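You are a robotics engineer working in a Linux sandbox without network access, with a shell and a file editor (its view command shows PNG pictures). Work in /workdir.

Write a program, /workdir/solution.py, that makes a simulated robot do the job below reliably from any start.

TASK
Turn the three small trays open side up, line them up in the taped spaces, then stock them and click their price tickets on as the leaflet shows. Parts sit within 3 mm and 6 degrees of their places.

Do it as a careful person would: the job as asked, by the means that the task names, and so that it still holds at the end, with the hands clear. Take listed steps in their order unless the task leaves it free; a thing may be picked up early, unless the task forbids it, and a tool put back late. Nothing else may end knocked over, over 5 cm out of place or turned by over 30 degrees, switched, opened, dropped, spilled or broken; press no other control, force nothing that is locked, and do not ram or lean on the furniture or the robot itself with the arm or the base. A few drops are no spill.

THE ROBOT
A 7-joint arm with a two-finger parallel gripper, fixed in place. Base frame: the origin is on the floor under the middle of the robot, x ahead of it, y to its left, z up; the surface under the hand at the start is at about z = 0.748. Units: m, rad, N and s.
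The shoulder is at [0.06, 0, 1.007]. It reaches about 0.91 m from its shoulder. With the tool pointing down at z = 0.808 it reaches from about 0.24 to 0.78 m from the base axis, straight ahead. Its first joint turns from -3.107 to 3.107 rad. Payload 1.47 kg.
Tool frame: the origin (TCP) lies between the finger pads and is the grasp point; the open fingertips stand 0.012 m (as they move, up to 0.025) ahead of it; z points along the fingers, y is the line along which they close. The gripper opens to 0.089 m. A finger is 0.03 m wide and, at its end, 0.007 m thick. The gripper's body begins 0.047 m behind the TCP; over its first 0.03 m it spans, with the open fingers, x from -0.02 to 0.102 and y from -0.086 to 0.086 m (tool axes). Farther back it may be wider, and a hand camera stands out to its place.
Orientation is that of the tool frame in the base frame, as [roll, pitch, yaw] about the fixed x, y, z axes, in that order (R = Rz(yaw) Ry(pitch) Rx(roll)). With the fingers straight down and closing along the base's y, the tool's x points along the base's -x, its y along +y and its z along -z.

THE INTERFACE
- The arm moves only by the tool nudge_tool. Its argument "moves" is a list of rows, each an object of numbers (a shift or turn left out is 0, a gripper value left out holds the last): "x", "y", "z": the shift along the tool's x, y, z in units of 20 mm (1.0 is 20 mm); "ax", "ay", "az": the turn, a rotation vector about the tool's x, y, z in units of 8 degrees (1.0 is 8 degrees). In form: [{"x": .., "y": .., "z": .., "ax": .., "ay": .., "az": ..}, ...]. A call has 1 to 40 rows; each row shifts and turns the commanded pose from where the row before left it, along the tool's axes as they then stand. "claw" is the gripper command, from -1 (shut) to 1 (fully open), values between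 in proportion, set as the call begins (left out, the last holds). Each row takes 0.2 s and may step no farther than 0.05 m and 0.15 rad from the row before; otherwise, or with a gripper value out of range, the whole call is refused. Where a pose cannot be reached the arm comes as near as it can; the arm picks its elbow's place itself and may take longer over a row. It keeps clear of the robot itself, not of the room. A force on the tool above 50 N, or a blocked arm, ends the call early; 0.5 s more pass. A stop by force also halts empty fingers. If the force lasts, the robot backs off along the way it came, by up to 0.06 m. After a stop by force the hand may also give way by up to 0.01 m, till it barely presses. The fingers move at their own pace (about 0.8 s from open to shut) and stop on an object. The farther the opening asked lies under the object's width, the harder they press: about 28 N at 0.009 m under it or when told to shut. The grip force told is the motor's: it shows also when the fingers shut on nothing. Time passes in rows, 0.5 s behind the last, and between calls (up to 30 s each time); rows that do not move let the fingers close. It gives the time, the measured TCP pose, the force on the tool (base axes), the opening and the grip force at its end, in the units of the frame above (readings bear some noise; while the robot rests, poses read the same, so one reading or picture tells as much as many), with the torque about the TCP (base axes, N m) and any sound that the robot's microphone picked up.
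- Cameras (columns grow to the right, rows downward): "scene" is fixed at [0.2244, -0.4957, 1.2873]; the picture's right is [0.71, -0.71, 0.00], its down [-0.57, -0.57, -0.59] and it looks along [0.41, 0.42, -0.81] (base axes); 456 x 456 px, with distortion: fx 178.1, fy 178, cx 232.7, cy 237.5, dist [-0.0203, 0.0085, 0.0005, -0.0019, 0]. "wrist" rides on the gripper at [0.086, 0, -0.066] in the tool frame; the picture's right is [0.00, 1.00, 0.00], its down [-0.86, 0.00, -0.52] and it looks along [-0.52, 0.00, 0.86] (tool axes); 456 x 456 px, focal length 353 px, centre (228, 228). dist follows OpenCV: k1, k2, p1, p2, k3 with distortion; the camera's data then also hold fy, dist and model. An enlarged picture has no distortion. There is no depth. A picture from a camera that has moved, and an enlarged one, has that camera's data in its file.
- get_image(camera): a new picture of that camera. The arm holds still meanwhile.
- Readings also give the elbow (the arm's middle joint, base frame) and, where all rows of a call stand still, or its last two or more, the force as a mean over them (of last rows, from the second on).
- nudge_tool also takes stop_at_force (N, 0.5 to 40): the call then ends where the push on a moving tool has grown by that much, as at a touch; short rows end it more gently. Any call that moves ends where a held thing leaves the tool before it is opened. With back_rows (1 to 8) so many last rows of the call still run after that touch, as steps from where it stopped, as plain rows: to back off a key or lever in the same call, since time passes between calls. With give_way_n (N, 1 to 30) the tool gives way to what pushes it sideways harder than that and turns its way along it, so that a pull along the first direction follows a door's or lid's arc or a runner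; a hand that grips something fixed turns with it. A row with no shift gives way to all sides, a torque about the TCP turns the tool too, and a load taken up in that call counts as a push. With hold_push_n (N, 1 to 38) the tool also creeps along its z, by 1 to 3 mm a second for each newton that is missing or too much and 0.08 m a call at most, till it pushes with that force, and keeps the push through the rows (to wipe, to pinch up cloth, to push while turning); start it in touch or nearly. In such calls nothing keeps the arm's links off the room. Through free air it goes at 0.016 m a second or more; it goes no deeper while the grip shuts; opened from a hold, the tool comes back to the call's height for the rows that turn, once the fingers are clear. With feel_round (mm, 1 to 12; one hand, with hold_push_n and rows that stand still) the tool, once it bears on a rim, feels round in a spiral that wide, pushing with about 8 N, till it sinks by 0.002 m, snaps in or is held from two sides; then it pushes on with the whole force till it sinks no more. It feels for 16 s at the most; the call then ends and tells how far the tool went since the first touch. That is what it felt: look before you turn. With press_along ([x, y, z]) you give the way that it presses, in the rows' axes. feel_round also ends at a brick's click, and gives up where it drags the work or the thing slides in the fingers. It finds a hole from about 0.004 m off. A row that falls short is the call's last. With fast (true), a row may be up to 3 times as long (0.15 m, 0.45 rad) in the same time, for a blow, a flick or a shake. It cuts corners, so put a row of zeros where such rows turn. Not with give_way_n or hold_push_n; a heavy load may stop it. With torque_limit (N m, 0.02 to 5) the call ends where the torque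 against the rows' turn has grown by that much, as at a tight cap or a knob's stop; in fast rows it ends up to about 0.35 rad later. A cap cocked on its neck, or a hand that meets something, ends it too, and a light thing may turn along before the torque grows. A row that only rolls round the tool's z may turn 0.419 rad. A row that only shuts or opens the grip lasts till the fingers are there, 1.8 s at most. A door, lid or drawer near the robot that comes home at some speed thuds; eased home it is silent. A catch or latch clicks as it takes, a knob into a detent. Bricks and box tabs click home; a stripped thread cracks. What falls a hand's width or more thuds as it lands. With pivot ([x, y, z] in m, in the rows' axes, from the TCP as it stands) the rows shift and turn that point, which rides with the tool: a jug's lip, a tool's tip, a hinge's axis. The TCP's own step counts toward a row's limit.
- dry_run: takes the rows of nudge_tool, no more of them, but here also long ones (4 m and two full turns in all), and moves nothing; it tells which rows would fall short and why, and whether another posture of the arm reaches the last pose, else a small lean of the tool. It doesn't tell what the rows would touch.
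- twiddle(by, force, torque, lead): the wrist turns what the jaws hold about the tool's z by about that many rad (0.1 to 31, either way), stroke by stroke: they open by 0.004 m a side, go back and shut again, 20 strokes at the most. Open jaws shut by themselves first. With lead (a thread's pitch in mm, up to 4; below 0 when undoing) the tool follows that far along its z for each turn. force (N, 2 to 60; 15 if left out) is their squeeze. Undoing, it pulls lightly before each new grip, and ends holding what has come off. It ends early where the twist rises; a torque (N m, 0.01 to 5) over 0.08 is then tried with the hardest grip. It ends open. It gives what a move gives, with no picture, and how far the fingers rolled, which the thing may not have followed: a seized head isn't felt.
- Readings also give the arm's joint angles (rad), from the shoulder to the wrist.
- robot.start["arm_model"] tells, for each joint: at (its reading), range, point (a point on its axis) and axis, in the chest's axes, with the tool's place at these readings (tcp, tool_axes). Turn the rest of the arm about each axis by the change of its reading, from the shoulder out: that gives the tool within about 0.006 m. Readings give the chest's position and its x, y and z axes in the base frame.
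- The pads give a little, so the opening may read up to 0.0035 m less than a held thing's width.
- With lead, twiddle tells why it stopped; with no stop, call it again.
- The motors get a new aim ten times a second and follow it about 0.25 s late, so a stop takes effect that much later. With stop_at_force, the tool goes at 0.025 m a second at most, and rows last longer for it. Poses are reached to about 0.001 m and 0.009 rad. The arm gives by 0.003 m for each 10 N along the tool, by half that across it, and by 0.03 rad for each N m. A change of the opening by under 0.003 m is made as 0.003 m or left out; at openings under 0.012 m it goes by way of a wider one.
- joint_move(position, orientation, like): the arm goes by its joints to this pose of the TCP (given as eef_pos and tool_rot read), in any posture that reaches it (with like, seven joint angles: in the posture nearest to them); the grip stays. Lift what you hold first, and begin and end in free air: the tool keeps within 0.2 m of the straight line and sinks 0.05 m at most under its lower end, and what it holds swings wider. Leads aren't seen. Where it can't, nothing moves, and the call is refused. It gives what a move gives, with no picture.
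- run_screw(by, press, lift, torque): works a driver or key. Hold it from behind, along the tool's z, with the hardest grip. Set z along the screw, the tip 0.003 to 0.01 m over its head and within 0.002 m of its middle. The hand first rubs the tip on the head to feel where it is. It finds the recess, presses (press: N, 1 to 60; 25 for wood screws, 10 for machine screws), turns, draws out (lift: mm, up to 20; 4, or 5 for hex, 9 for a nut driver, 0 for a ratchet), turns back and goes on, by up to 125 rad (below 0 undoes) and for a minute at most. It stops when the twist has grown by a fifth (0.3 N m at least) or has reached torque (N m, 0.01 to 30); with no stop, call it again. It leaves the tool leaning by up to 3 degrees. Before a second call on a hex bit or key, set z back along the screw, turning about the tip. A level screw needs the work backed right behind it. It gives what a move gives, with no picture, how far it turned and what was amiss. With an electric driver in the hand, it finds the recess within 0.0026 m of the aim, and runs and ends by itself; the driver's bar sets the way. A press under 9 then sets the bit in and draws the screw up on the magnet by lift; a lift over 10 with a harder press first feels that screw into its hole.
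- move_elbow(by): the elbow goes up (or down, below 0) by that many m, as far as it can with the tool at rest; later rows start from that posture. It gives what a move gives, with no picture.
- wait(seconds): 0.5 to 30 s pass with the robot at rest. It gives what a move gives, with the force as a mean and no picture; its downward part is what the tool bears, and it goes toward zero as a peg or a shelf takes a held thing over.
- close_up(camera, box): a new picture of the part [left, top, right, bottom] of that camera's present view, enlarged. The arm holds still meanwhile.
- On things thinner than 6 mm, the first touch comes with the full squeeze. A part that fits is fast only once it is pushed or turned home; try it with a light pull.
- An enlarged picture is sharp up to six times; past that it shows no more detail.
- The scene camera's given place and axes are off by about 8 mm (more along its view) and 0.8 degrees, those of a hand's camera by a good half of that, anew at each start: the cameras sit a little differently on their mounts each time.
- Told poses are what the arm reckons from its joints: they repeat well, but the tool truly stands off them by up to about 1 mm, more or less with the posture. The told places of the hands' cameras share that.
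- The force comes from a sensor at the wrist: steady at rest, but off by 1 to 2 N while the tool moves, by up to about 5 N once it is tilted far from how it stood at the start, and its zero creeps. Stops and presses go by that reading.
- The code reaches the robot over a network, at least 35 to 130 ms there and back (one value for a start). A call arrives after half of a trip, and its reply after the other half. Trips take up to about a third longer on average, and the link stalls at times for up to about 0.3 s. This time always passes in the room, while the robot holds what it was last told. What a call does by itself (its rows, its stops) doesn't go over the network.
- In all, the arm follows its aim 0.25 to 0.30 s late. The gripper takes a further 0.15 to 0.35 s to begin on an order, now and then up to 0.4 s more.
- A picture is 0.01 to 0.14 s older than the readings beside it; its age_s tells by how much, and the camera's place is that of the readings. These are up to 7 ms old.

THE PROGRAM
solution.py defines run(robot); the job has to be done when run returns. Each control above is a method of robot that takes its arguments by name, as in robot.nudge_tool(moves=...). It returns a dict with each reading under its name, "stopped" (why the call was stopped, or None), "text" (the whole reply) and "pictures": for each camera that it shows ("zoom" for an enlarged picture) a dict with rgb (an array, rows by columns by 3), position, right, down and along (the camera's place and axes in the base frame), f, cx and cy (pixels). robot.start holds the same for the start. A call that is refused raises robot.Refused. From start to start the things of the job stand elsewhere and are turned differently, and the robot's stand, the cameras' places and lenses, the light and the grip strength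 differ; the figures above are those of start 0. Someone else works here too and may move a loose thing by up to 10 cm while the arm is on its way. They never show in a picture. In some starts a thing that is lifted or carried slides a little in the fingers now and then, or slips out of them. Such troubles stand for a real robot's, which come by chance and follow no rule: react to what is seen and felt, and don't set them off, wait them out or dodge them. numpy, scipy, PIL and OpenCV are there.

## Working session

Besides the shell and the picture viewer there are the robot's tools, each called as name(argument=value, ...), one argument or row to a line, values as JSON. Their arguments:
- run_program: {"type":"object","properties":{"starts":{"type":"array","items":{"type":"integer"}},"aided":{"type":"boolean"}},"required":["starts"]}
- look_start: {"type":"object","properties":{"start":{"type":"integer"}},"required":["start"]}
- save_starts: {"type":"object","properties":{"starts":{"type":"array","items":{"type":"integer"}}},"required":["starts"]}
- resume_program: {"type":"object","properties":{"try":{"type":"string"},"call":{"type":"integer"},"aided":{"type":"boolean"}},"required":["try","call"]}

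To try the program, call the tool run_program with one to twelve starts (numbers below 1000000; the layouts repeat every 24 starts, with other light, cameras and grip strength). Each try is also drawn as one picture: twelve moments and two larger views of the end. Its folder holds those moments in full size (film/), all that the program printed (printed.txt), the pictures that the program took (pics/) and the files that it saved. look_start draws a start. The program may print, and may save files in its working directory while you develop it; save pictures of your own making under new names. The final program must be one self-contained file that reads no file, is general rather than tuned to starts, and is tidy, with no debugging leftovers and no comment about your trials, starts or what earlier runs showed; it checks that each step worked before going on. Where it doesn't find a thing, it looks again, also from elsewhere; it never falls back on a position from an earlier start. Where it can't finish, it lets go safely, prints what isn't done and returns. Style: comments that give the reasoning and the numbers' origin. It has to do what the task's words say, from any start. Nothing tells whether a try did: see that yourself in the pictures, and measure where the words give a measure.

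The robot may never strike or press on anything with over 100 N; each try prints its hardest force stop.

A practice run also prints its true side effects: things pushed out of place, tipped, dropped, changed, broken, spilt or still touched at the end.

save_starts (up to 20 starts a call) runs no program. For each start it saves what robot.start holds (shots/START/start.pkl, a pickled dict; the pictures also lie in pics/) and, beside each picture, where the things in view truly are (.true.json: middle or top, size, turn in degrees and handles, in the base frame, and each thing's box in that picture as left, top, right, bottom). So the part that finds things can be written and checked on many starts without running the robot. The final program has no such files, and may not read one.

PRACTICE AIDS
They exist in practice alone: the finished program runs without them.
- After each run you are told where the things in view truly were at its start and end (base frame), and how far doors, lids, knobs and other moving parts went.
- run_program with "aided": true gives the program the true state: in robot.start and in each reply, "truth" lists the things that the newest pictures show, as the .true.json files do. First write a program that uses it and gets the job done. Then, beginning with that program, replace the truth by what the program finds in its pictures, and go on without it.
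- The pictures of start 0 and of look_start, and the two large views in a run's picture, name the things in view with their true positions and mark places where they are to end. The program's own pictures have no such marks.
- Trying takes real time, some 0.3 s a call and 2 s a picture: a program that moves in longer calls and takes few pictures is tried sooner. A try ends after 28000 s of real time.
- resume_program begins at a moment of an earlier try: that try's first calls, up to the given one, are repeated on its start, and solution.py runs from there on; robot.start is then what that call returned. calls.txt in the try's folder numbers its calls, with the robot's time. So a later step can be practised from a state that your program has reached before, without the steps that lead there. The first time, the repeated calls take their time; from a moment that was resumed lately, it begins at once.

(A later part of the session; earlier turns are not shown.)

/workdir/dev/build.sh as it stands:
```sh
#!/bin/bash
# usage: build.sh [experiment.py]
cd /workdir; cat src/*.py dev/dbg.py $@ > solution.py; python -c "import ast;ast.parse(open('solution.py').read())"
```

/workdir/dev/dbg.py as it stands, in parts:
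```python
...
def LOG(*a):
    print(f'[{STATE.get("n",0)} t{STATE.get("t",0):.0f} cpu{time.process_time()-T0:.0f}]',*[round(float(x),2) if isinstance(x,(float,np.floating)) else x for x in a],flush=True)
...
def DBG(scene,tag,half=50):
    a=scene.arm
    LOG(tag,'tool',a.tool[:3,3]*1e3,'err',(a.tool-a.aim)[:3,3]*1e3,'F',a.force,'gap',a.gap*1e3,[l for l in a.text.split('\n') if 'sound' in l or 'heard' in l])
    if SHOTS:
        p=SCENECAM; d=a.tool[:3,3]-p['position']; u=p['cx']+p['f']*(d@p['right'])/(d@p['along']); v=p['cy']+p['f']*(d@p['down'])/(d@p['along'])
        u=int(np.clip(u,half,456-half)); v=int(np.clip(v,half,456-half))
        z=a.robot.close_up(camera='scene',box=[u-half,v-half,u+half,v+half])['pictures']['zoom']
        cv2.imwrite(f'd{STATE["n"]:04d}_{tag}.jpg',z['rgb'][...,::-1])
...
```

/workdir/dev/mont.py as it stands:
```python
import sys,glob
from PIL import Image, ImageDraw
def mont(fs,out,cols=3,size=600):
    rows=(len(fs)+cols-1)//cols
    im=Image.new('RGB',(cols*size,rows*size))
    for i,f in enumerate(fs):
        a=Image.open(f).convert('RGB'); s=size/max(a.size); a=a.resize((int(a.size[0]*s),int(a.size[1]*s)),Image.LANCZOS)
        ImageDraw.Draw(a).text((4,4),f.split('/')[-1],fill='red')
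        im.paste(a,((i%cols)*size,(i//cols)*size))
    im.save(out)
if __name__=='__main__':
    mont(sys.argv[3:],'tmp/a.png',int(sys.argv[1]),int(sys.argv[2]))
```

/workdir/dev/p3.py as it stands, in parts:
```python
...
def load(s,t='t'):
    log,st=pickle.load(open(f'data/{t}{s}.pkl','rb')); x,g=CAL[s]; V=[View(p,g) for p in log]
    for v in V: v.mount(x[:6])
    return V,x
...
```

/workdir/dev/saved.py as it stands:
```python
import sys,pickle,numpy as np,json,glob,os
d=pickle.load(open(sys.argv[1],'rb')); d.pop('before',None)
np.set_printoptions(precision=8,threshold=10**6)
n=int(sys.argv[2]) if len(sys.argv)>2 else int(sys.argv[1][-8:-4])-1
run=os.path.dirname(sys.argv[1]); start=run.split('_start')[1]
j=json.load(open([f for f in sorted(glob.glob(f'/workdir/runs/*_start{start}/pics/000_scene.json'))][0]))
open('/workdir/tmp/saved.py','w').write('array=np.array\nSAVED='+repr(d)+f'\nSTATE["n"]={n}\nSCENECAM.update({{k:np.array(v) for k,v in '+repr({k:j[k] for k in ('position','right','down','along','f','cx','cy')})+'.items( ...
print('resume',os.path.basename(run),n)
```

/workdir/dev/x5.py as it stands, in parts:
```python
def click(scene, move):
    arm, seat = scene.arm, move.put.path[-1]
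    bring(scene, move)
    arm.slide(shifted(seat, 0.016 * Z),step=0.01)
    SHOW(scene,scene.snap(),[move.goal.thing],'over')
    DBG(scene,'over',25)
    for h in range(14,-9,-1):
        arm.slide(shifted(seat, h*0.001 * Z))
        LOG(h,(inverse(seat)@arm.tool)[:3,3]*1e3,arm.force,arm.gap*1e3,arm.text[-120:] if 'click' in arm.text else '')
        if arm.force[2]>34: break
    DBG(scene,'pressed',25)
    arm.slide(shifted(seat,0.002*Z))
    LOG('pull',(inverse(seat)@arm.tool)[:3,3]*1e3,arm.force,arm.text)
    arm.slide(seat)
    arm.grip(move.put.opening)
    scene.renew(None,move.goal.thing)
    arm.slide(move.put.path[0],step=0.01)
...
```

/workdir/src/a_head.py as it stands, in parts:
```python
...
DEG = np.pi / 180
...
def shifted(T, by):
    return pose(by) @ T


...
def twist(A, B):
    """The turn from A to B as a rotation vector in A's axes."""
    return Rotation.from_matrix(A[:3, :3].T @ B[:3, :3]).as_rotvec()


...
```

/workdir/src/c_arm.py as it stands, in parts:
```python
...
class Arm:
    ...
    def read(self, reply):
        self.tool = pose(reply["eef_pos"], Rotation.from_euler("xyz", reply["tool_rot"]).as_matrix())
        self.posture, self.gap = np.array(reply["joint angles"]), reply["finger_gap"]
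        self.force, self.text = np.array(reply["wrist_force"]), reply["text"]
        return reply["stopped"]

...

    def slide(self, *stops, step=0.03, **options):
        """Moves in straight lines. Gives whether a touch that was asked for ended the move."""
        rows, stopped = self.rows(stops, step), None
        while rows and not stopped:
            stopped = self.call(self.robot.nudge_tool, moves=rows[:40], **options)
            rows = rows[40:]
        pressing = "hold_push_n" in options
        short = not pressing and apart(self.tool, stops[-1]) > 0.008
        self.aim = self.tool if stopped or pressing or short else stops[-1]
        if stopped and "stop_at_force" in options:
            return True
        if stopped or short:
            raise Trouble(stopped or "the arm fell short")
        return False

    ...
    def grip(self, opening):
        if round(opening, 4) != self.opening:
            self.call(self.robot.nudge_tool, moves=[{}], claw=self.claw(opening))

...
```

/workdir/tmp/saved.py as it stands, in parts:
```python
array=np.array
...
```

resume_program(
  try="030_start0",
  call=542,
)

```text
start 0: the program crashed; ended at 889 s after 45 calls; force stops 0; side effects: row ticket dish is still touched; picture: runs/031_start0/film.png
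truly, at the start (base frame, m): 
truly, at the end (base frame, m): small basket tray middle [0.401, 0.132, 0.786], turned -90.0 degrees; small basket tray middle [0.4, -0.106, 0.786], turned -90.0 degrees; small basket tray middle [0.4, -0.342, 0.786], turned -90.0 degrees; dish bar pack middle [0.401, 0.132, 0.779], turned 0.0 degrees; dish bar pack middle [0.4, 0.074, 0.779], turned 0.0 degrees; dish bar pack middle [0.402, 0.19, 0.779], turned 0.0 degrees; scrub pad pack middle [0.4, -0.106, 0.786], turned 0.0 degrees; scrub pad pack middle [0.4, -0.047, 0.786], turned 0.0 degrees; scrub pad pack middle [0.4, -0.163, 0.786], turned -180.0 degrees; laundry bar pack middle [0.4, -0.401, 0.782], turned 180.0 degrees; laundry bar pack middle [0.399, -0.284, 0.782], turned -180.0 degrees; laundry bar pack middle [0.399, -0.343, 0.782], turned 0.0 degrees; price ticket middle [0.275, 0.132, 0.854], turned -90.0 degrees; price ticket middle [0.544, -0.409, 0.747], turned 94.0 degrees; price ticket middle [0.668, -0.372, 0.747], turned 29.0 degrees
.1] gap 4.0 []
[564 t868 cpu1] over tool [275.  132.7 803.8] err [-0.3  0.1 -0.2] F [-0.1 -0.6  0.2] gap 4.0 []
[566 t869 cpu1] 14 [  0.1  -0.4 -13.9] [-0.1 -0.4  0.1] 4.0 
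[567 t870 cpu1] 13 [ -0.2  -0.7 -12.8] [-0.1 -0.5  0. ] 4.0 
[568 t871 cpu1] 12 [  0.8   0.1 -11.7] [-0.1 -0.4  0.1] 4.0 
[569 t872 cpu1] 11 [ -0.3   0.7 -10.4] [-0.1 -0.3  0.1] 4.0 
[570 t872 cpu1] 10 [ 0.8 -0.1 -9.4] [-0.1 -0.6 -0.2] 4.0 
[571 t873 cpu1] 9 [-0.   0.9 -8.3] [-0.6  0.3  0.6] 4.0 
[572 t874 cpu1] 8 [-0.   0.8 -8.3] [-0.1 -0.2  0.3] 4.0 
[573 t875 cpu1] 7 [ 0.1  0.6 -8. ] [-0.1  1.2  2.6] 4.0 
[574 t876 cpu1] 6 [ 0.3 -0.  -5.6] [0.2 0.8 0.3] 4.0 
[575 t877 cpu1] 5 [ 0.5 -0.4 -4.5] [0.2 0.2 0. ] 4.0 
[576 t878 cpu1] 4 [ 0.4  0.1 -4.2] [-1.5  1.9  2. ] 4.0 
[577 t878 cpu1] 3 [ 0.6  0.1 -4.1] [-0.8  0.   3.3] 4.0 
[578 t879 cpu1] 2 [ 0.6  0.2 -4.1] [-1.8 -0.8  6.3] 4.0 
[579 t880 cpu1] 1 [ 0.6  0.2 -4. ] [-1.8  0.   8.2] 4.0 
[580 t881 cpu1] 0 [ 0.7  0.2 -4. ] [-2.8 -0.8 11.1] 4.0 
[581 t882 cpu1] -1 [ 0.7  0.2 -4. ] [-3.9 -1.4 13.9] 4.0 
[582 t883 cpu1] -2 [ 0.8  0.3 -3.9] [-5.1 -2.1 16.9] 4.0 
[583 t884 cpu1] -3 [ 0.8  0.3 -3.9] [-6.  -2.8 19.6] 4.0 
[584 t884 cpu1] -4 [ 0.9  0.3 -3.8] [-7.  -3.4 22.5] 4.0 
[585 t885 cpu1] SOUND ['snap']
[585 t885 cpu1] -5 [ 1.  -0.2 -2.6] [-8.8 -3.4 22.7] 4.0 
[587 t888 cpu1] SOUND ['pop']
Traceback (most recent call last):
  File "solution.py", line 1413, in carry
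    finish(scene, move)
    ~~~~~~^^^^^^^^^^^^^
  File "solution.py", line 1954, in click
    arm.slide(shifted(seat, h*0.001 * Z))
    ~~~~~~~~~^^^^^^^^^^^^^^^^^^^^^^^^^^^^
  File "solution.py", line 866, in slide
    raise Trouble(stopped or "the arm fell short")
<run_path>.Trouble: the arm fell short

During handling of the above exception, another exception occurred:

Traceback (most recent call last):
  File "solution.py", line 1975, in run
    carry(scene,move,click)
    ~~~~~^^^^^^^^^^^^^^^^^^
  File "solution.py", line 1416, in carry
    arm.slide(shifted(arm.aim, Z * max(0.005, move.put.path[0][2, 3] - arm.aim[2, 3])), step=0.01)
    ~~~~~~~~~^^^^^^^^^^^^^^^^^^^^^^^^^^^^^^^^^^^^^^^^^^^^^^^^^^^^^^^^^^^^^^^^^^^^^^^^^^^^^^^^^^^^^
  File "solution.py", line 866, in slide
    raise Trouble(stopped or "the arm fell short")
<run_path>.Trouble: the arm fell short
```

```bash
cd /workdir && head -20 runs/031_start0/printed.txt | cut -c1-250; python - <<'E'
p='src/c_arm.py'; s=open(p).read()
s=s.replace('''        self.force, self.text = np.array(reply["wrist_force"]), reply["text"]''','''        self.force, self.text, self.reply = np.array(reply["wrist_force"]), reply["text"], reply''')
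s=s.replace('''    def slide(self, *stops, step=0.03, **options):
        """Moves in straight lines. Gives whether a touch that was asked for ended the move."""''','''    def slide(self, *stops, step=0.03, pressing=False, **options):
        """Moves in straight lines. Gives whether a touch that was asked for ended the move. While
        `pressing` on something, the tool is expected to stay behind its aim."""''')
s=s.replace('''        pressing = "hold_push_n" in options
''','')
s=s.replace('''if stopped or pressing or short''','''if stopped or short''')
open(p,'w').write(s)
p='dev/x5.py'; s=open(p).read()
a=s.index('    for h in range'); b=s.index('    arm.grip(move')
s=s[:a]+'''    arm.slide(shifted(seat, 0.003 * Z),step=0.002); free=np.zeros(3)
    for h in range(20):
        f=arm.force-free
        arm.slide(shifted(arm.aim, f*(0.00010,0.00010,0)-0.001*Z),pressing=True)
        LOG(h,(arm.aim-seat)[:3,3]*1e3,(arm.tool-seat)[:3,3]*1e3,twist(seat,arm.tool)/DEG,arm.force,arm.gap*1e3,{k:v for k,v in arm.reply.items() if 'sound' in k or 'heard' in k})
        if arm.force[2]>36: break
    DBG(scene,'pressed',20)
    for _ in range(5):
        f=arm.force-(0,0,-2)
        arm.slide(shifted(arm.aim, f*(0.00012,0.00012,0.00025)),pressing=True)
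        LOG('relax',(arm.aim-seat)[:3,3]*1e3,(arm.tool-seat)[:3,3]*1e3,arm.force)
'''+s[b:]
open(p,'w').write(s)
E
dev/build.sh tmp/saved.py dev/x5.py; python dev/mont.py 2 700 runs/031_start0/*over.jpg
```

```text
[549 t846 cpu0] ticket green up [0.818815331010453, 0.346031746031746, 0.40764331210191085] [-111.3 -510.2  -15. ] 0.34 [-0.2  0.3]
[549 t846 cpu0] label -0.01 1.0
[549 t846 cpu0] label 0.46 0.19
[549 t846 cpu0] label -0.48 1.0
[549 t846 cpu0] MOVE ticket green up -> up cost 2.96 grip 0 tilt 0.0 0.0 open 28.0 28.0 rooms 1.21 1.75 to [-124.3  238.     0. ]
[553 t852 cpu1] hover 0.97 (np.float64(1.0), np.float32(0.96781)) [-0.2 -0. ] -0.03
[556 t859 cpu1] shut tool [ 287.7 -615.2  774.4] err [-0.3  0.4  1.4] F [-0.4 -0.8  2.3] gap 4.0 []
[559 t862 cpu1] lifted tool [ 288.3 -615.2  858.2] err [0.3 0.4 0.2] F [ 0.2 -0.4 -0.1] gap 4.0 []
[564 t868 cpu1] over tool [275.  132.7 803.8] err [-0.3  0.1 -0.2] F [-0.1 -0.6  0.2] gap 4.0 []
[566 t869 cpu1] 14 [  0.1  -0.4 -13.9] [-0.1 -0.4  0.1] 4.0 
[567 t870 cpu1] 13 [ -0.2  -0.7 -12.8] [-0.1 -0.5  0. ] 4.0 
[568 t871 cpu1] 12 [  0.8   0.1 -11.7] [-0.1 -0.4  0.1] 4.0 
[569 t872 cpu1] 11 [ -0.3   0.7 -10.4] [-0.1 -0.3  0.1] 4.0 
[570 t872 cpu1] 10 [ 0.8 -0.1 -9.4] [-0.1 -0.6 -0.2] 4.0 
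[571 t873 cpu1] 9 [-0.   0.9 -8.3] [-0.6  0.3  0.6] 4.0 
[572 t874 cpu1] 8 [-0.   0.8 -8.3] [-0.1 -0.2  0.3] 4.0 
[573 t875 cpu1] 7 [ 0.1  0.6 -8. ] [-0.1  1.2  2.6] 4.0 
[574 t876 cpu1] 6 [ 0.3 -0.  -5.6] [0.2 0.8 0.3] 4.0 
[575 t877 cpu1] 5 [ 0.5 -0.4 -4.5] [0.2 0.2 0. ] 4.0 
[576 t878 cpu1] 4 [ 0.4  0.1 -4.2] [-1.5  1.9  2. ] 4.0 
```

View /workdir/tmp/a.png

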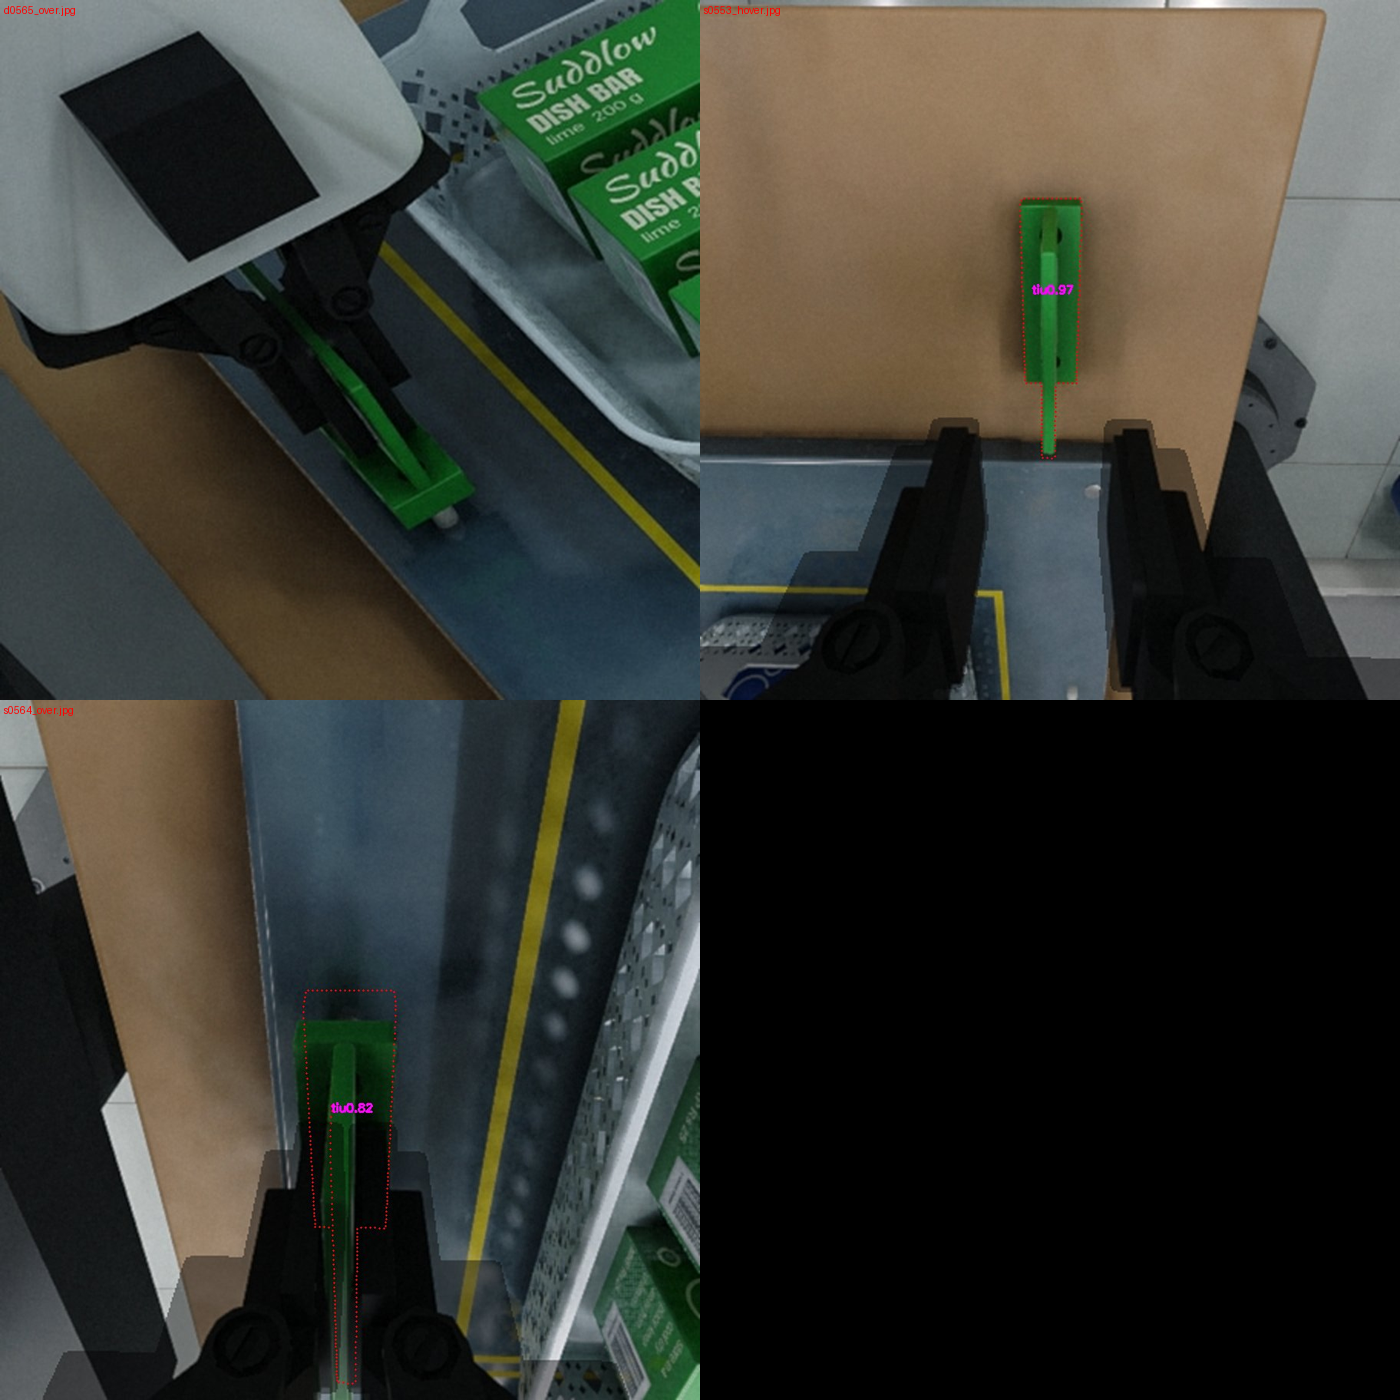

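resume_program(
  try="030_start0",
  call=542,
)

```text
start 0: the program crashed; ended at 1098 s after 206 calls; force stops 0; side effects: none; picture: runs/032_start0/film.png
truly, at the start (base frame, m): 
truly, at the end (base frame, m): small basket tray middle [0.401, 0.132, 0.786], turned -90.0 degrees; small basket tray middle [0.4, -0.106, 0.786], turned -90.0 degrees; small basket tray middle [0.4, -0.342, 0.786], turned -90.0 degrees; dish bar pack middle [0.401, 0.132, 0.779], turned 0.0 degrees; dish bar pack middle [0.4, 0.074, 0.779], turned 0.0 degrees; dish bar pack middle [0.402, 0.19, 0.779], turned 0.0 degrees; scrub pad pack middle [0.4, -0.106, 0.786], turned 0.0 degrees; scrub pad pack middle [0.4, -0.047, 0.786], turned 0.0 degrees; scrub pad pack middle [0.4, -0.163, 0.786], turned -180.0 degrees; laundry bar pack middle [0.4, -0.401, 0.782], turned 180.0 degrees; laundry bar pack middle [0.399, -0.284, 0.782], turned -180.0 degrees; laundry bar pack middle [0.399, -0.343, 0.782], turned 0.0 degrees; price ticket middle [0.275, 0.133, 0.781], turned -90.0 degrees; price ticket middle [0.275, -0.105, 0.781], turned -90.0 degrees; price ticket middle [0.568, -0.225, 0.747], turned 60.0 degrees; leaflet middle [0.779, -0.1, 0.873], turned -88.0 degrees
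] relax [-6.1  3.2 -1.5] [-0.4  0.1  2.5] [ 7.9 -5.8  5.6]
[693 t1025 cpu5] relax [-5.2  2.5  0.4] [-0.4  0.1  2.5] [ 8.2 -2.7  2.3]
[694 t1026 cpu5] relax [-4.2  2.2  1.5] [-0.4  0.1  2.5] [ 6.8 -5.1 -2. ]
[695 t1026 cpu5] relax [-3.4  1.6  1.5] [-0.4  0.1  2.5] [ 5.6 -3.  -0.8]
[696 t1027 cpu5] relax [-2.7  1.2  1.8] [-0.3  0.1  2.5] [ 5.5 -2.9 -0.7]
[702 t1034 cpu5] REFUSED [-0.9 -0.7 -0.2  2.8  0.4  1.3 -2. ] [-1.1 -0.6 -0.5  2.8  0.4  1.4 -2.6]
[708 t1043 cpu5] ticket yellow up [1.0, 0.4185303514376997, 0.3485915492957746] [-125.2    0.2    0. ] -179.97 [ 0.  -0.2]
[708 t1043 cpu5] label -0.02 1.0
[708 t1043 cpu5] label 0.31 0.33
[708 t1043 cpu5] label -0.47 1.0
[715 t1051 cpu6] ticket blue lying [0.3824561403508772, 0.8158730158730159, 0.49523809523809526] [ 268.8 -268.1  -15. ] -60.51 [ 1.  -0.1]
[715 t1051 cpu8] MOVE ticket blue lying -> lying cost 5.71 grip 2.92 tilt 15.0 15.0 open 78.0 88.7 rooms 2.09 0.1 to [ 170. -120.  -15.]
[720 t1060 cpu8] hover 0.7 (np.float64(1.0), np.float32(0.9451418)) [-1.3 -0. ] 0.08
[723 t1067 cpu8] shut tool [ 675.6 -386.7  762.6] err [ 0.6 -1.1 -0. ] F [ 0.1 -0.5  0.7] gap 70.0 []
[726 t1070 cpu8] lifted tool [ 675.  -386.5  846.7] err [-0.  -0.9 -0.9] F [ 0.1 -0.6 -0.1] gap 70.0 []
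[731 t1078 cpu8] put tool [ 581.6 -233.   763.2] err [ 0.2 -0.6  0.1] F [ 0.2 -0.6  0.3] gap 70.0 []
[733 t1080 cpu8] let go tool [ 581.5 -233.   763.2] err [ 0.1 -0.6  0.1] F [ 0.2 -0.5  0.6] gap 88.7 []
[743 t1090 cpu9] ticket blue lying [0.3298245614035088, 0.7047619047619048, 0.536741214057508] [ 169.1 -120.3  -15. ] -30.34 [ 1.5 -0.3]
[743 t1090 cpu10] MOVE ticket blue lying -> up cost 3.0 grip 1.38 tilt 28.0 65.78 open 88.7 88.7 rooms 0.23 0.22 to [205. -40. -15.]
[748 t1098 cpu10] hover 0.74 (np.float64(1.0), np.float32(0.9520163)) [-3.5 -0.3] -0.02
Traceback (most recent call last):
  File "solution.py", line 1975, in run
    stand_ticket(scene,t)
    ~~~~~~~~~~~~^^^^^^^^^
  File "solution.py", line 1829, in stand_ticket
    carry(scene, move)
    ~~~~~^^^^^^^^^^^^^
  File "solution.py", line 1411, in carry
    take(scene, move)
    ~~~~^^^^^^^^^^^^^
  File "solution.py", line 1366, in take
    raise Trouble(f"the {thing.colour} {thing.kind} isn't where it was")
<run_path>.Trouble: the blue ticket isn't where it was
```

```bash
cd /workdir && sed -n 8,130p runs/032_start0/printed.txt | cut -c1-200 | grep -v "^ \|label"
```

```text
[559 t862 cpu1] lifted tool [ 288.1 -615.4  857.9] err [ 0.2  0.2 -0.1] F [-0.2 -0.4 -0.2] gap 4.0 []
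[564 t869 cpu1] over tool [275.8 133.  803.7] err [ 0.5  0.4 -0.3] F [ 0.1 -0.5  0. ] gap 4.0 []
[567 t872 cpu1] 0 [-0.1 -0.   2. ] [0.3 0.8 3.5] [0.  0.  0.1] [-1.7 -1.   6.3] 4.0 {}
[568 t873 cpu1] 1 [-0.3 -0.1  1. ] [0.3 0.8 3.5] [-0.1  0.1 -0. ] [-1.8 -0.2  8.3] 4.0 {}
[569 t874 cpu1] 2 [-0.4 -0.1  0. ] [0.3 0.8 3.4] [-0.1  0.1 -0. ] [-2.9 -0.9 11.1] 4.0 {}
[570 t875 cpu1] 3 [-0.7 -0.2 -1. ] [0.3 0.9 3.4] [ 0.   0.1 -0. ] [-3.9 -1.4 13.7] 4.0 {}
[571 t876 cpu1] 4 [-1.1 -0.4 -2. ] [0.3 0.9 3.3] [ 0. -0. -0.] [-5.1 -2.1 17.2] 4.0 {}
[572 t877 cpu1] 5 [-1.6 -0.6 -3. ] [0.3 0.9 3.3] [-0.1  0.1 -0. ] [-5.1 -1.1 18.7] 4.0 {}
[573 t878 cpu1] 6 [-2.1 -0.7 -4. ] [0.2 1.1 3.3] [-0.2  0.  -0. ] [-3.8 -4.4 21.9] 4.0 {}
[574 t878 cpu1] SOUND ['snap']
[574 t878 cpu1] 7 [-2.5 -1.1 -5. ] [-0.2  0.8  2.3] [-0.2  0.1 -0. ] [-6.7 -0.2 22.8] 4.0 {'heard': 'snap'}
[575 t879 cpu1] 8 [-3.2 -1.1 -6. ] [-0.2  0.8  2.3] [-0.2  0.1 -0. ] [-3.5 -3.5 23.4] 4.0 {}
[576 t880 cpu1] 9 [-3.5 -1.5 -7. ] [-0.2  0.8  2.3] [-0.2  0.1 -0. ] [-4.7 -4.4 26.6] 4.0 {}
[577 t881 cpu1] 10 [-4.  -1.9 -8. ] [-0.3  0.8  2.3] [-0.3  0.1 -0. ] [-4.4 -3.2 27.8] 4.0 {}
[578 t882 cpu1] 11 [-4.4 -2.3 -9. ] [-0.3  0.7  2.3] [-0.4  0.2 -0. ] [-4.4 -2.1 29.9] 4.0 {}
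[579 t883 cpu1] 12 [ -4.9  -2.5 -10. ] [-0.3  0.7  2.3] [-0.4  0.2 -0. ] [-5.4 -2.7 32.8] 4.0 {}
[580 t884 cpu1] 13 [ -5.4  -2.7 -11. ] [-0.3  0.7  2.3] [-0.4  0.3 -0. ] [-5.3 -1.6 34.6] 4.0 {}
[581 t884 cpu1] 14 [ -6.   -2.9 -12. ] [-0.3  0.7  2.2] [-0.4  0.4 -0. ] [-6.2 -2.6 37.3] 4.0 {}
[581 t884 cpu1] pressed tool [275.  133.3 790.2] err [ 5.6  3.6 14.2] F [-6.2 -2.6 37.3] gap 4.0 []
[583 t886 cpu1] relax [-6.7 -3.2 -2.2] [-0.4  0.6  2.2] [7.8 3.2 6.7]
[584 t886 cpu1] relax [-5.8 -2.8  0. ] [-0.4  0.6  2.2] [6.7 5.8 1.6]
[585 t887 cpu1] relax [-5.  -2.1  0.9] [-0.4  0.6  2.2] [ 6.6  4.9 -0.1]
[586 t888 cpu1] relax [-4.2 -1.5  1.4] [-0.4  0.6  2.2] [ 6.3  3.4 -2. ]
[587 t889 cpu1] relax [-3.4 -1.1  1.4] [-0.3  0.7  2.2] [ 5.1  1.6 -0.5]
[597 t902 cpu1] ticket green up [0.889273356401384, 0.2978723404255319, 0.4377224199288256] [-124.3  238.3    0. ] -179.98 [-0.4 -0.2]
[604 t910 cpu2] ticket yellow lying [0.43356643356643354, 0.7658227848101266, 0.4666666666666667] [ 143.5 -303.8  -15. ] 4.0 [0.4 0.3]
[604 t910 cpu2] MOVE ticket yellow lying -> lying cost 2.25 grip 1.32 tilt 15.0 15.0 open 88.7 88.7 rooms 0.25 0.07 to [ 170. -120.  -15.]
[607 t915 cpu2] hover 0.69 (np.float64(1.0), np.float32(0.9934447)) [-0.3 -0.1] -0.36
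[610 t922 cpu2] shut tool [ 541.7 -409.   762.2] err [ 1.   0.4 -0.4] F [ 0.4 -0.7  0.7] gap 70.0 []
[613 t925 cpu2] lifted tool [ 541.8 -408.6  847.1] err [ 1.1  0.8 -0.5] F [ 0.3 -0.4  0.3] gap 70.0 []
[618 t934 cpu2] put tool [ 567.4 -226.6  763.4] err [-0.2 -0.   0.3] F [ 0.2 -0.6  0.4] gap 70.0 []
[620 t936 cpu2] let go tool [ 567.2 -226.5  763.2] err [-0.4  0.1  0.1] F [ 0.4 -0.6  0.7] gap 88.7 []
[631 t948 cpu3] ticket yellow lying [0.45993031358885017, 0.7974683544303798, 0.5365079365079365] [ 169.5 -119.7  -15. ] 29.82 [-0.   0.1]
[631 t948 cpu4] MOVE ticket yellow lying -> up cost 3.09 grip 1.38 tilt 28.0 65.78 open 88.7 88.7 rooms 0.29 0.25 to [205. -40. -15.]
[634 t953 cpu4] hover 0.74 (np.float64(1.0), np.float32(0.8742172)) [-2.9 -0.4] 0.03
[637 t960 cpu4] shut tool [ 569.1 -225.5  764.8] err [0.8 0.1 0.5] F [-0.4  0.2 -0.4] gap 70.0 []
[640 t964 cpu4] lifted tool [ 568.4 -224.9  849.3] err [0.1 0.7 0. ] F [-0.3 -0.4 -1. ] gap 70.0 []
[646 t973 cpu4] put tool [ 604.  -160.1  764.7] err [-0.5  0.4  0.2] F [-0.1 -0.2  0.3] gap 70.0 []
[648 t975 cpu4] let go tool [ 604.  -160.2  764.9] err [-0.5  0.3  0.4] F [ 0.  -0.2  0.4] gap 88.5 []
[660 t989 cpu5] ticket yellow up [0.7569444444444444, 0.326984126984127, 0.3111111111111111] [204.4 -40.  -15. ] 89.9 [0.1 0.2]
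[660 t989 cpu5] MOVE ticket yellow up -> up cost 2.93 grip 0 tilt 0.0 0.0 open 28.0 28.0 rooms 1.13 1.8 to [-124.3   -0.     0. ]
[663 t993 cpu5] hover 0.97 (np.float64(1.0), np.float32(0.959021)) [0.  0.3] 0.05
[666 t1000 cpu5] shut tool [ 604.2 -145.9  774. ] err [ 0.3 -0.3  1. ] F [-0.8 -0.3  3.2] gap 4.0 []
[669 t1003 cpu5] lifted tool [ 604.  -145.8  858. ] err [ 0.1 -0.2 -0. ] F [ 0.4 -0.3 -0.4] gap 4.0 []
[674 t1009 cpu5] over tool [ 275.3 -105.2  803.5] err [ 0.1  0.2 -0.5] F [ 0.1 -0.3  0. ] gap 4.0 []
[677 t1012 cpu5] 0 [-0.1 -0.   2. ] [ 0.2 -0.4  3.4] [-0.2  0.  -0. ] [-2.2  0.9  6.6] 4.0 {}
[678 t1013 cpu5] 1 [-0.3  0.1  1. ] [ 0.2 -0.4  3.3] [-0.1  0.  -0. ] [-3.3  1.4  9.4] 4.0 {}
[679 t1014 cpu5] 2 [-0.6  0.2  0. ] [ 0.2 -0.4  3.3] [-0.2  0.  -0. ] [-3.5  0.2 11.6] 4.0 {}
[680 t1014 cpu5] 3 [-1.   0.2 -1. ] [ 0.2 -0.4  3.3] [-0.2  0.  -0. ] [-4.5  0.6 14.2] 4.0 {}
[681 t1015 cpu5] 4 [-1.5  0.3 -2. ] [ 0.2 -0.6  3.2] [-0.3  0.1 -0. ] [-3.7  3.7 16.8] 4.0 {}
[682 t1016 cpu5] 5 [-1.8  0.7 -3. ] [ 0.1 -0.7  3.2] [-0.4  0.  -0. ] [-3.5  2.8 18.9] 4.0 {}
[683 t1017 cpu5] 6 [-2.2  1.  -4. ] [-0.  -0.6  3.1] [-0.5 -0.1 -0. ] [-3.5  1.8 20.7] 4.0 {}
[684 t1018 cpu5] SOUND ['snap']
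[684 t1018 cpu5] 7 [-2.5  1.1 -5. ] [-0.3 -0.1  2.5] [-0.4  0.  -0. ] [-4.2  2.6 22.2] 4.0 {'heard': 'snap'}
[685 t1019 cpu5] 8 [-2.9  1.4 -6. ] [-0.3 -0.1  2.5] [-0.4 -0.1 -0. ] [-4.3  2.2 23.8] 4.0 {}
[686 t1020 cpu5] 9 [-3.4  1.6 -7. ] [-0.2 -0.   2.5] [-0.4 -0.1 -0. ] [-5.3  2.8 26.7] 4.0 {}
[687 t1020 cpu5] 10 [-3.9  1.9 -8. ] [-0.3 -0.   2.5] [-0.4 -0.1 -0. ] [-5.4  1.7 28.8] 4.0 {}
[688 t1021 cpu5] 11 [-4.4  2.1 -9. ] [-0.3 -0.   2.5] [-0.4 -0.2 -0. ] [-6.6  2.2 31.9] 4.0 {}
[689 t1022 cpu5] 12 [ -5.1   2.3 -10. ] [-0.3 -0.   2.5] [-0.6 -0.2 -0. ] [-4.2  3.9 33.2] 4.0 {}
[690 t1023 cpu5] 13 [ -5.5   2.7 -11. ] [-0.3 -0.   2.5] [-0.6 -0.2 -0. ] [-5.2  4.6 36.2] 4.0 {}
[690 t1023 cpu5] pressed tool [ 274.9 -105.4  790.5] err [ 5.2 -2.7 13.5] F [-5.2  4.6 36.2] gap 4.0 []
[692 t1024 cpu5] relax [-6.1  3.2 -1.5] [-0.4  0.1  2.5] [ 7.9 -5.8  5.6]
[693 t1025 cpu5] relax [-5.2  2.5  0.4] [-0.4  0.1  2.5] [ 8.2 -2.7  2.3]
[694 t1026 cpu5] relax [-4.2  2.2  1.5] [-0.4  0.1  2.5] [ 6.8 -5.1 -2. ]
[695 t1026 cpu5] relax [-3.4  1.6  1.5] [-0.4  0.1  2.5] [ 5.6 -3.  -0.8]
[696 t1027 cpu5] relax [-2.7  1.2  1.8] [-0.3  0.1  2.5] [ 5.5 -2.9 -0.7]
[702 t1034 cpu5] REFUSED [-0.9 -0.7 -0.2  2.8  0.4  1.3 -2. ] [-1.1 -0.6 -0.5  2.8  0.4  1.4 -2.6]
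[708 t1043 cpu5] ticket yellow up [1.0, 0.4185303514376997, 0.3485915492957746] [-125.2    0.2    0. ] -179.97 [ 0.  -0.2]
[715 t1051 cpu6] ticket blue lying [0.3824561403508772, 0.8158730158730159, 0.49523809523809526] [ 268.8 -268.1  -15. ] -60.51 [ 1.  -0.1]
[715 t1051 cpu8] MOVE ticket blue lying -> lying cost 5.71 grip 2.92 tilt 15.0 15.0 open 78.0 88.7 rooms 2.09 0.1 to [ 170. -120.  -15.]
[720 t1060 cpu8] hover 0.7 (np.float64(1.0), np.float32(0.9451418)) [-1.3 -0. ] 0.08
[723 t1067 cpu8] shut tool [ 675.6 -386.7  762.6] err [ 0.6 -1.1 -0. ] F [ 0.1 -0.5  0.7] gap 70.0 []
[726 t1070 cpu8] lifted tool [ 675.  -386.5  846.7] err [-0.  -0.9 -0.9] F [ 0.1 -0.6 -0.1] gap 70.0 []
[731 t1078 cpu8] put tool [ 581.6 -233.   763.2] err [ 0.2 -0.6  0.1] F [ 0.2 -0.6  0.3] gap 70.0 []
[733 t1080 cpu8] let go tool [ 581.5 -233.   763.2] err [ 0.1 -0.6  0.1] F [ 0.2 -0.5  0.6] gap 88.7 []
[743 t1090 cpu9] ticket blue lying [0.3298245614035088, 0.7047619047619048, 0.536741214057508] [ 169.1 -120.3  -15. ] -30.34 [ 1.5 -0.3]
[743 t1090 cpu10] MOVE ticket blue lying -> up cost 3.0 grip 1.38 tilt 28.0 65.78 open 88.7 88.7 rooms 0.23 0.22 to [205. -40. -15.]
[748 t1098 cpu10] hover 0.74 (np.float64(1.0), np.float32(0.9520163)) [-3.5 -0.3] -0.02
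Traceback (most recent call last):
<run_path>.Trouble: the blue ticket isn't where it was
```

```bash
cd /workdir && ls runs/032_start0 | tr '\n' ' '; python dev/mont.py 3 600 runs/032_start0/s0708*.jpg runs/032_start0/s0743*.jpg runs/032_start0/s0748*.jpg runs/032_start0/*pressed.jpg
```

```text
calls.txt d0557_shut.jpg d0560_lifted.jpg d0565_over.jpg d0582_pressed.jpg d0611_shut.jpg d0614_lifted.jpg d0619_put.jpg d0621_let go.jpg d0638_shut.jpg d0641_lifted.jpg d0647_put.jpg d0649_let go.jpg d0667_shut.jpg d0670_lifted.jpg d0675_over.jpg d0691_pressed.jpg d0724_shut.jpg d0727_lifted.jpg d0732_put.jpg d0734_let go.jpg film film.png n0544.jpg n0544.pkl n0592.jpg n0592.pkl n0599.jpg n0599.pkl n0626.jpg n0626.pkl n0654.jpg n0654.pkl n0701.jpg n0701.pkl n0710.jpg n0710.pkl n0738.jpg n0738.pkl n0748.jpg n0748.pkl pics printed.txt s0549_ticket0.jpg s0549_ticket1.jpg s0549_ticket2.jpg s0553_hover.jpg s0564_over.jpg s0597_ticket0.jpg s0597_ticket1.jpg s0597_ticket2.jpg s0604_ticket0.jpg s0604_ticket1.jpg s0604_ticket2.jpg s0607_hover.jpg s0631_ticket0.jpg s0631_ticket1.jpg s0631_ticket2.jpg s0634_hover.jpg s0660_ticket0.jpg s0660_ticket1.jpg s0660_ticket2.jpg s0663_hover.jpg s0674_over.jpg s0708_ticket0.jpg s0708_ticket1.jpg s0708_ticket2.jpg s0715_ticket0.jpg s0715_ticket1.jpg s0715_ticket2.jpg s0720_hover.jpg s0743_ticket0.jpg s0743_ticket1.jpg s0743_ticket2.jpg s0748_hover.jpg solution.py 
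```

View /workdir/tmp/a.png

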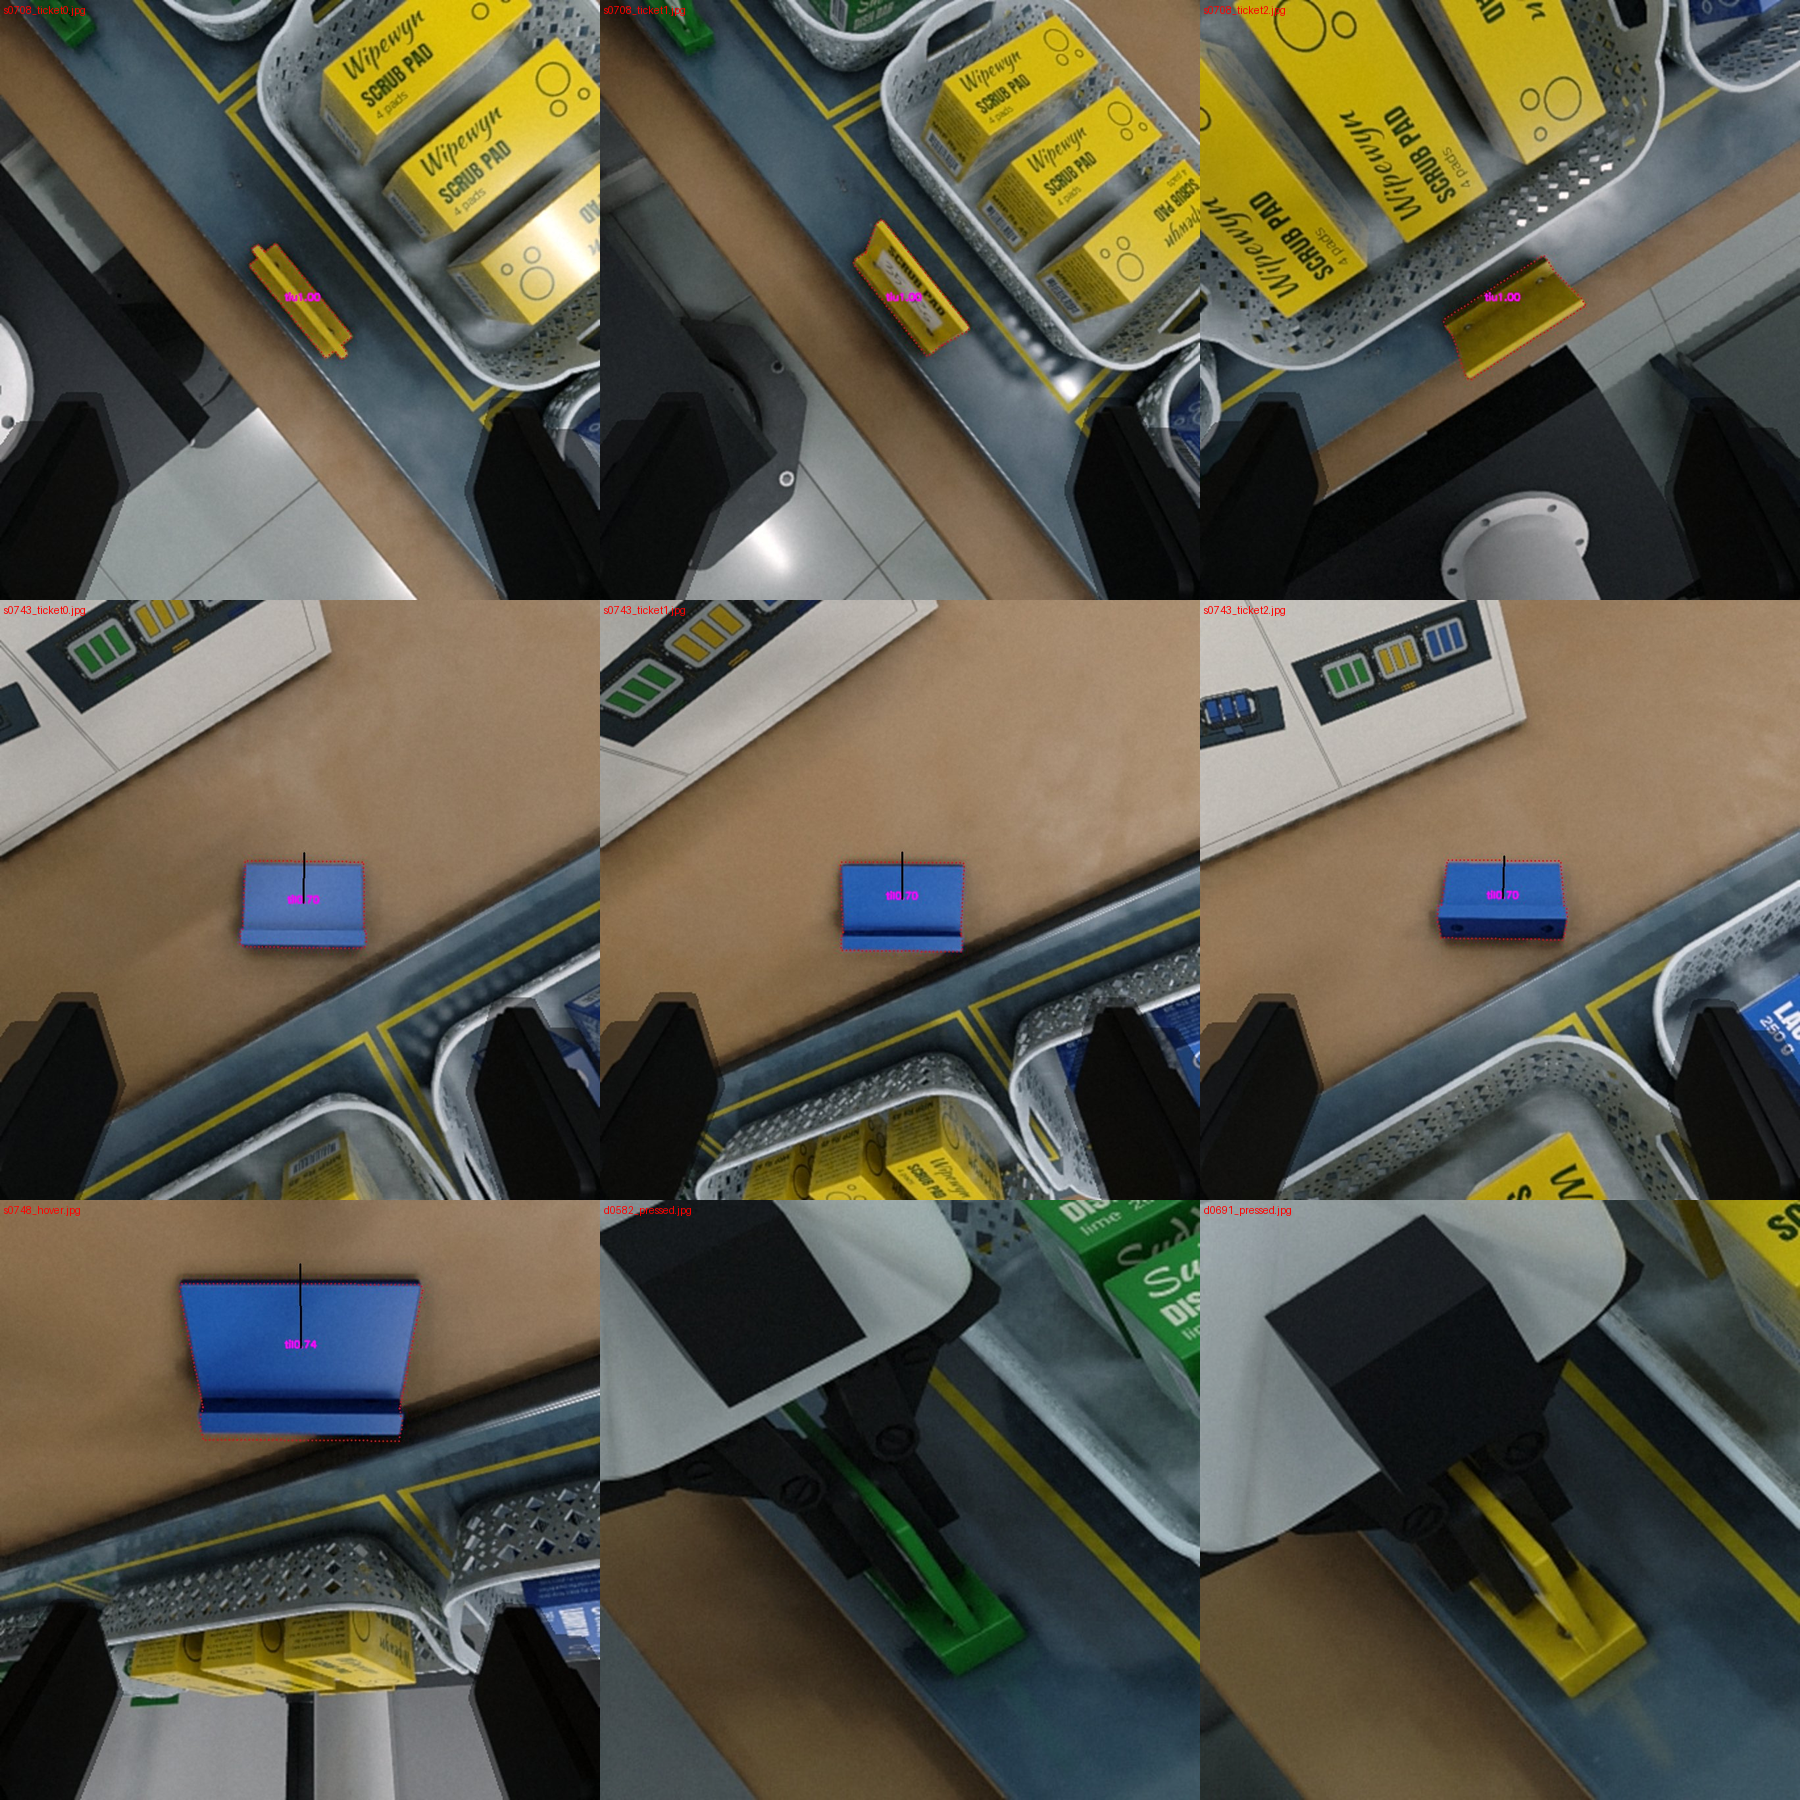

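```bash
cd /workdir && ls shots/8/pics; python - <<'E'
import json,glob
for s in (0,8):
  for f in sorted(glob.glob(f'shots/{s}/pics/*scene.true.json')):
    d=json.load(open(f))
    for t in (d if isinstance(d,list) else d.get('things',d)): print(s,{k:v for k,v in t.items() if k not in ('box',)})
E
```

```text
000_scene.json
000_scene.png
000_wrist.json
000_wrist.png
```

```bash
cd /workdir && find shots start0 -name "*.true.json" | head -4; python - <<'E'
import json,glob
for s in (0,8):
  for f in sorted(glob.glob(f'shots/{s}/**/*scene*.true.json',recursive=True)):
    d=json.load(open(f))
    for t in (d if isinstance(d,list) else d.get('things',d)): print(s,{k:v for k,v in t.items() if k not in ('box',)})
E
```

```text
(no output)
```

```bash
cd /workdir && find . -name "*true*" | head -4; ls shots/0 shots/0/pics; python - <<'E'
import pickle
d=pickle.load(open('shots/8/start.pkl','rb')); print(d.keys())
E
cat shots/8/pics/000_scene.json | head -c 1500; ls data
```

```text
shots/0:
pics
start.pkl

shots/0/pics:
000_scene.json
000_scene.png
000_wrist.json
000_wrist.png
dict_keys(['stopped', 'text', 'time_s', 'eef_pos', 'tool_rot', 'wrist_force', 'moment', 'finger_gap', 'finger_force', 'joint angles', 'elbow', 'chest position', 'chest axes', 'pictures', 'arm_model'])
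{"position": [0.2244, 0.4956, 1.2938], "right": [-0.71, -0.7042, 0.0], "down": [-0.5666, 0.5712, -0.5939], "along": [0.4182, -0.4216, -0.8046], "f": 186.3, "cx": 232.7, "cy": 237.5, "fy": 186.1, "dist": [-0.0203, 0.0085, 0.0005, -0.0019, 0], "model": "radial", "age_s": 0.092}cal.pkl
cal2.pkl
cal3.pkl
s0.pkl
s1.pkl
s10.pkl
s11.pkl
s12.pkl
s13.pkl
s14.pkl
s15.pkl
s16.pkl
s17.pkl
s18.pkl
s19.pkl
s2.pkl
s3.pkl
s4.pkl
s5.pkl
s6.pkl
s7.pkl
s8.pkl
s9.pkl
t0.pkl
t1.pkl
t10.pkl
t11.pkl
t12.pkl
t13.pkl
t14.pkl
t15.pkl
t16.pkl
t17.pkl
t18.pkl
t19.pkl
t2.pkl
t3.pkl
t4.pkl
t5.pkl
t6.pkl
t7.pkl
t8.pkl
t9.pkl
things.pkl
```

save_starts(
  starts=[8],
)

```text
shots/8: start.pkl, 
```

```bash
cd /workdir && find . -name "*true*" | head -4; ls -R shots/8
```

```text
shots/8:
pics
start.pkl

shots/8/pics:
000_scene.json
000_scene.png
000_wrist.json
000_wrist.png
```

```bash
cd /workdir && cat > solution.py <<'E'
def run(robot):
    r=robot.get_image(camera='scene')
    t=r.get('truth')
    print(type(t))
    for k in (t if isinstance(t,list) else [t]): print(k)
E
```

```text
(no output)
```

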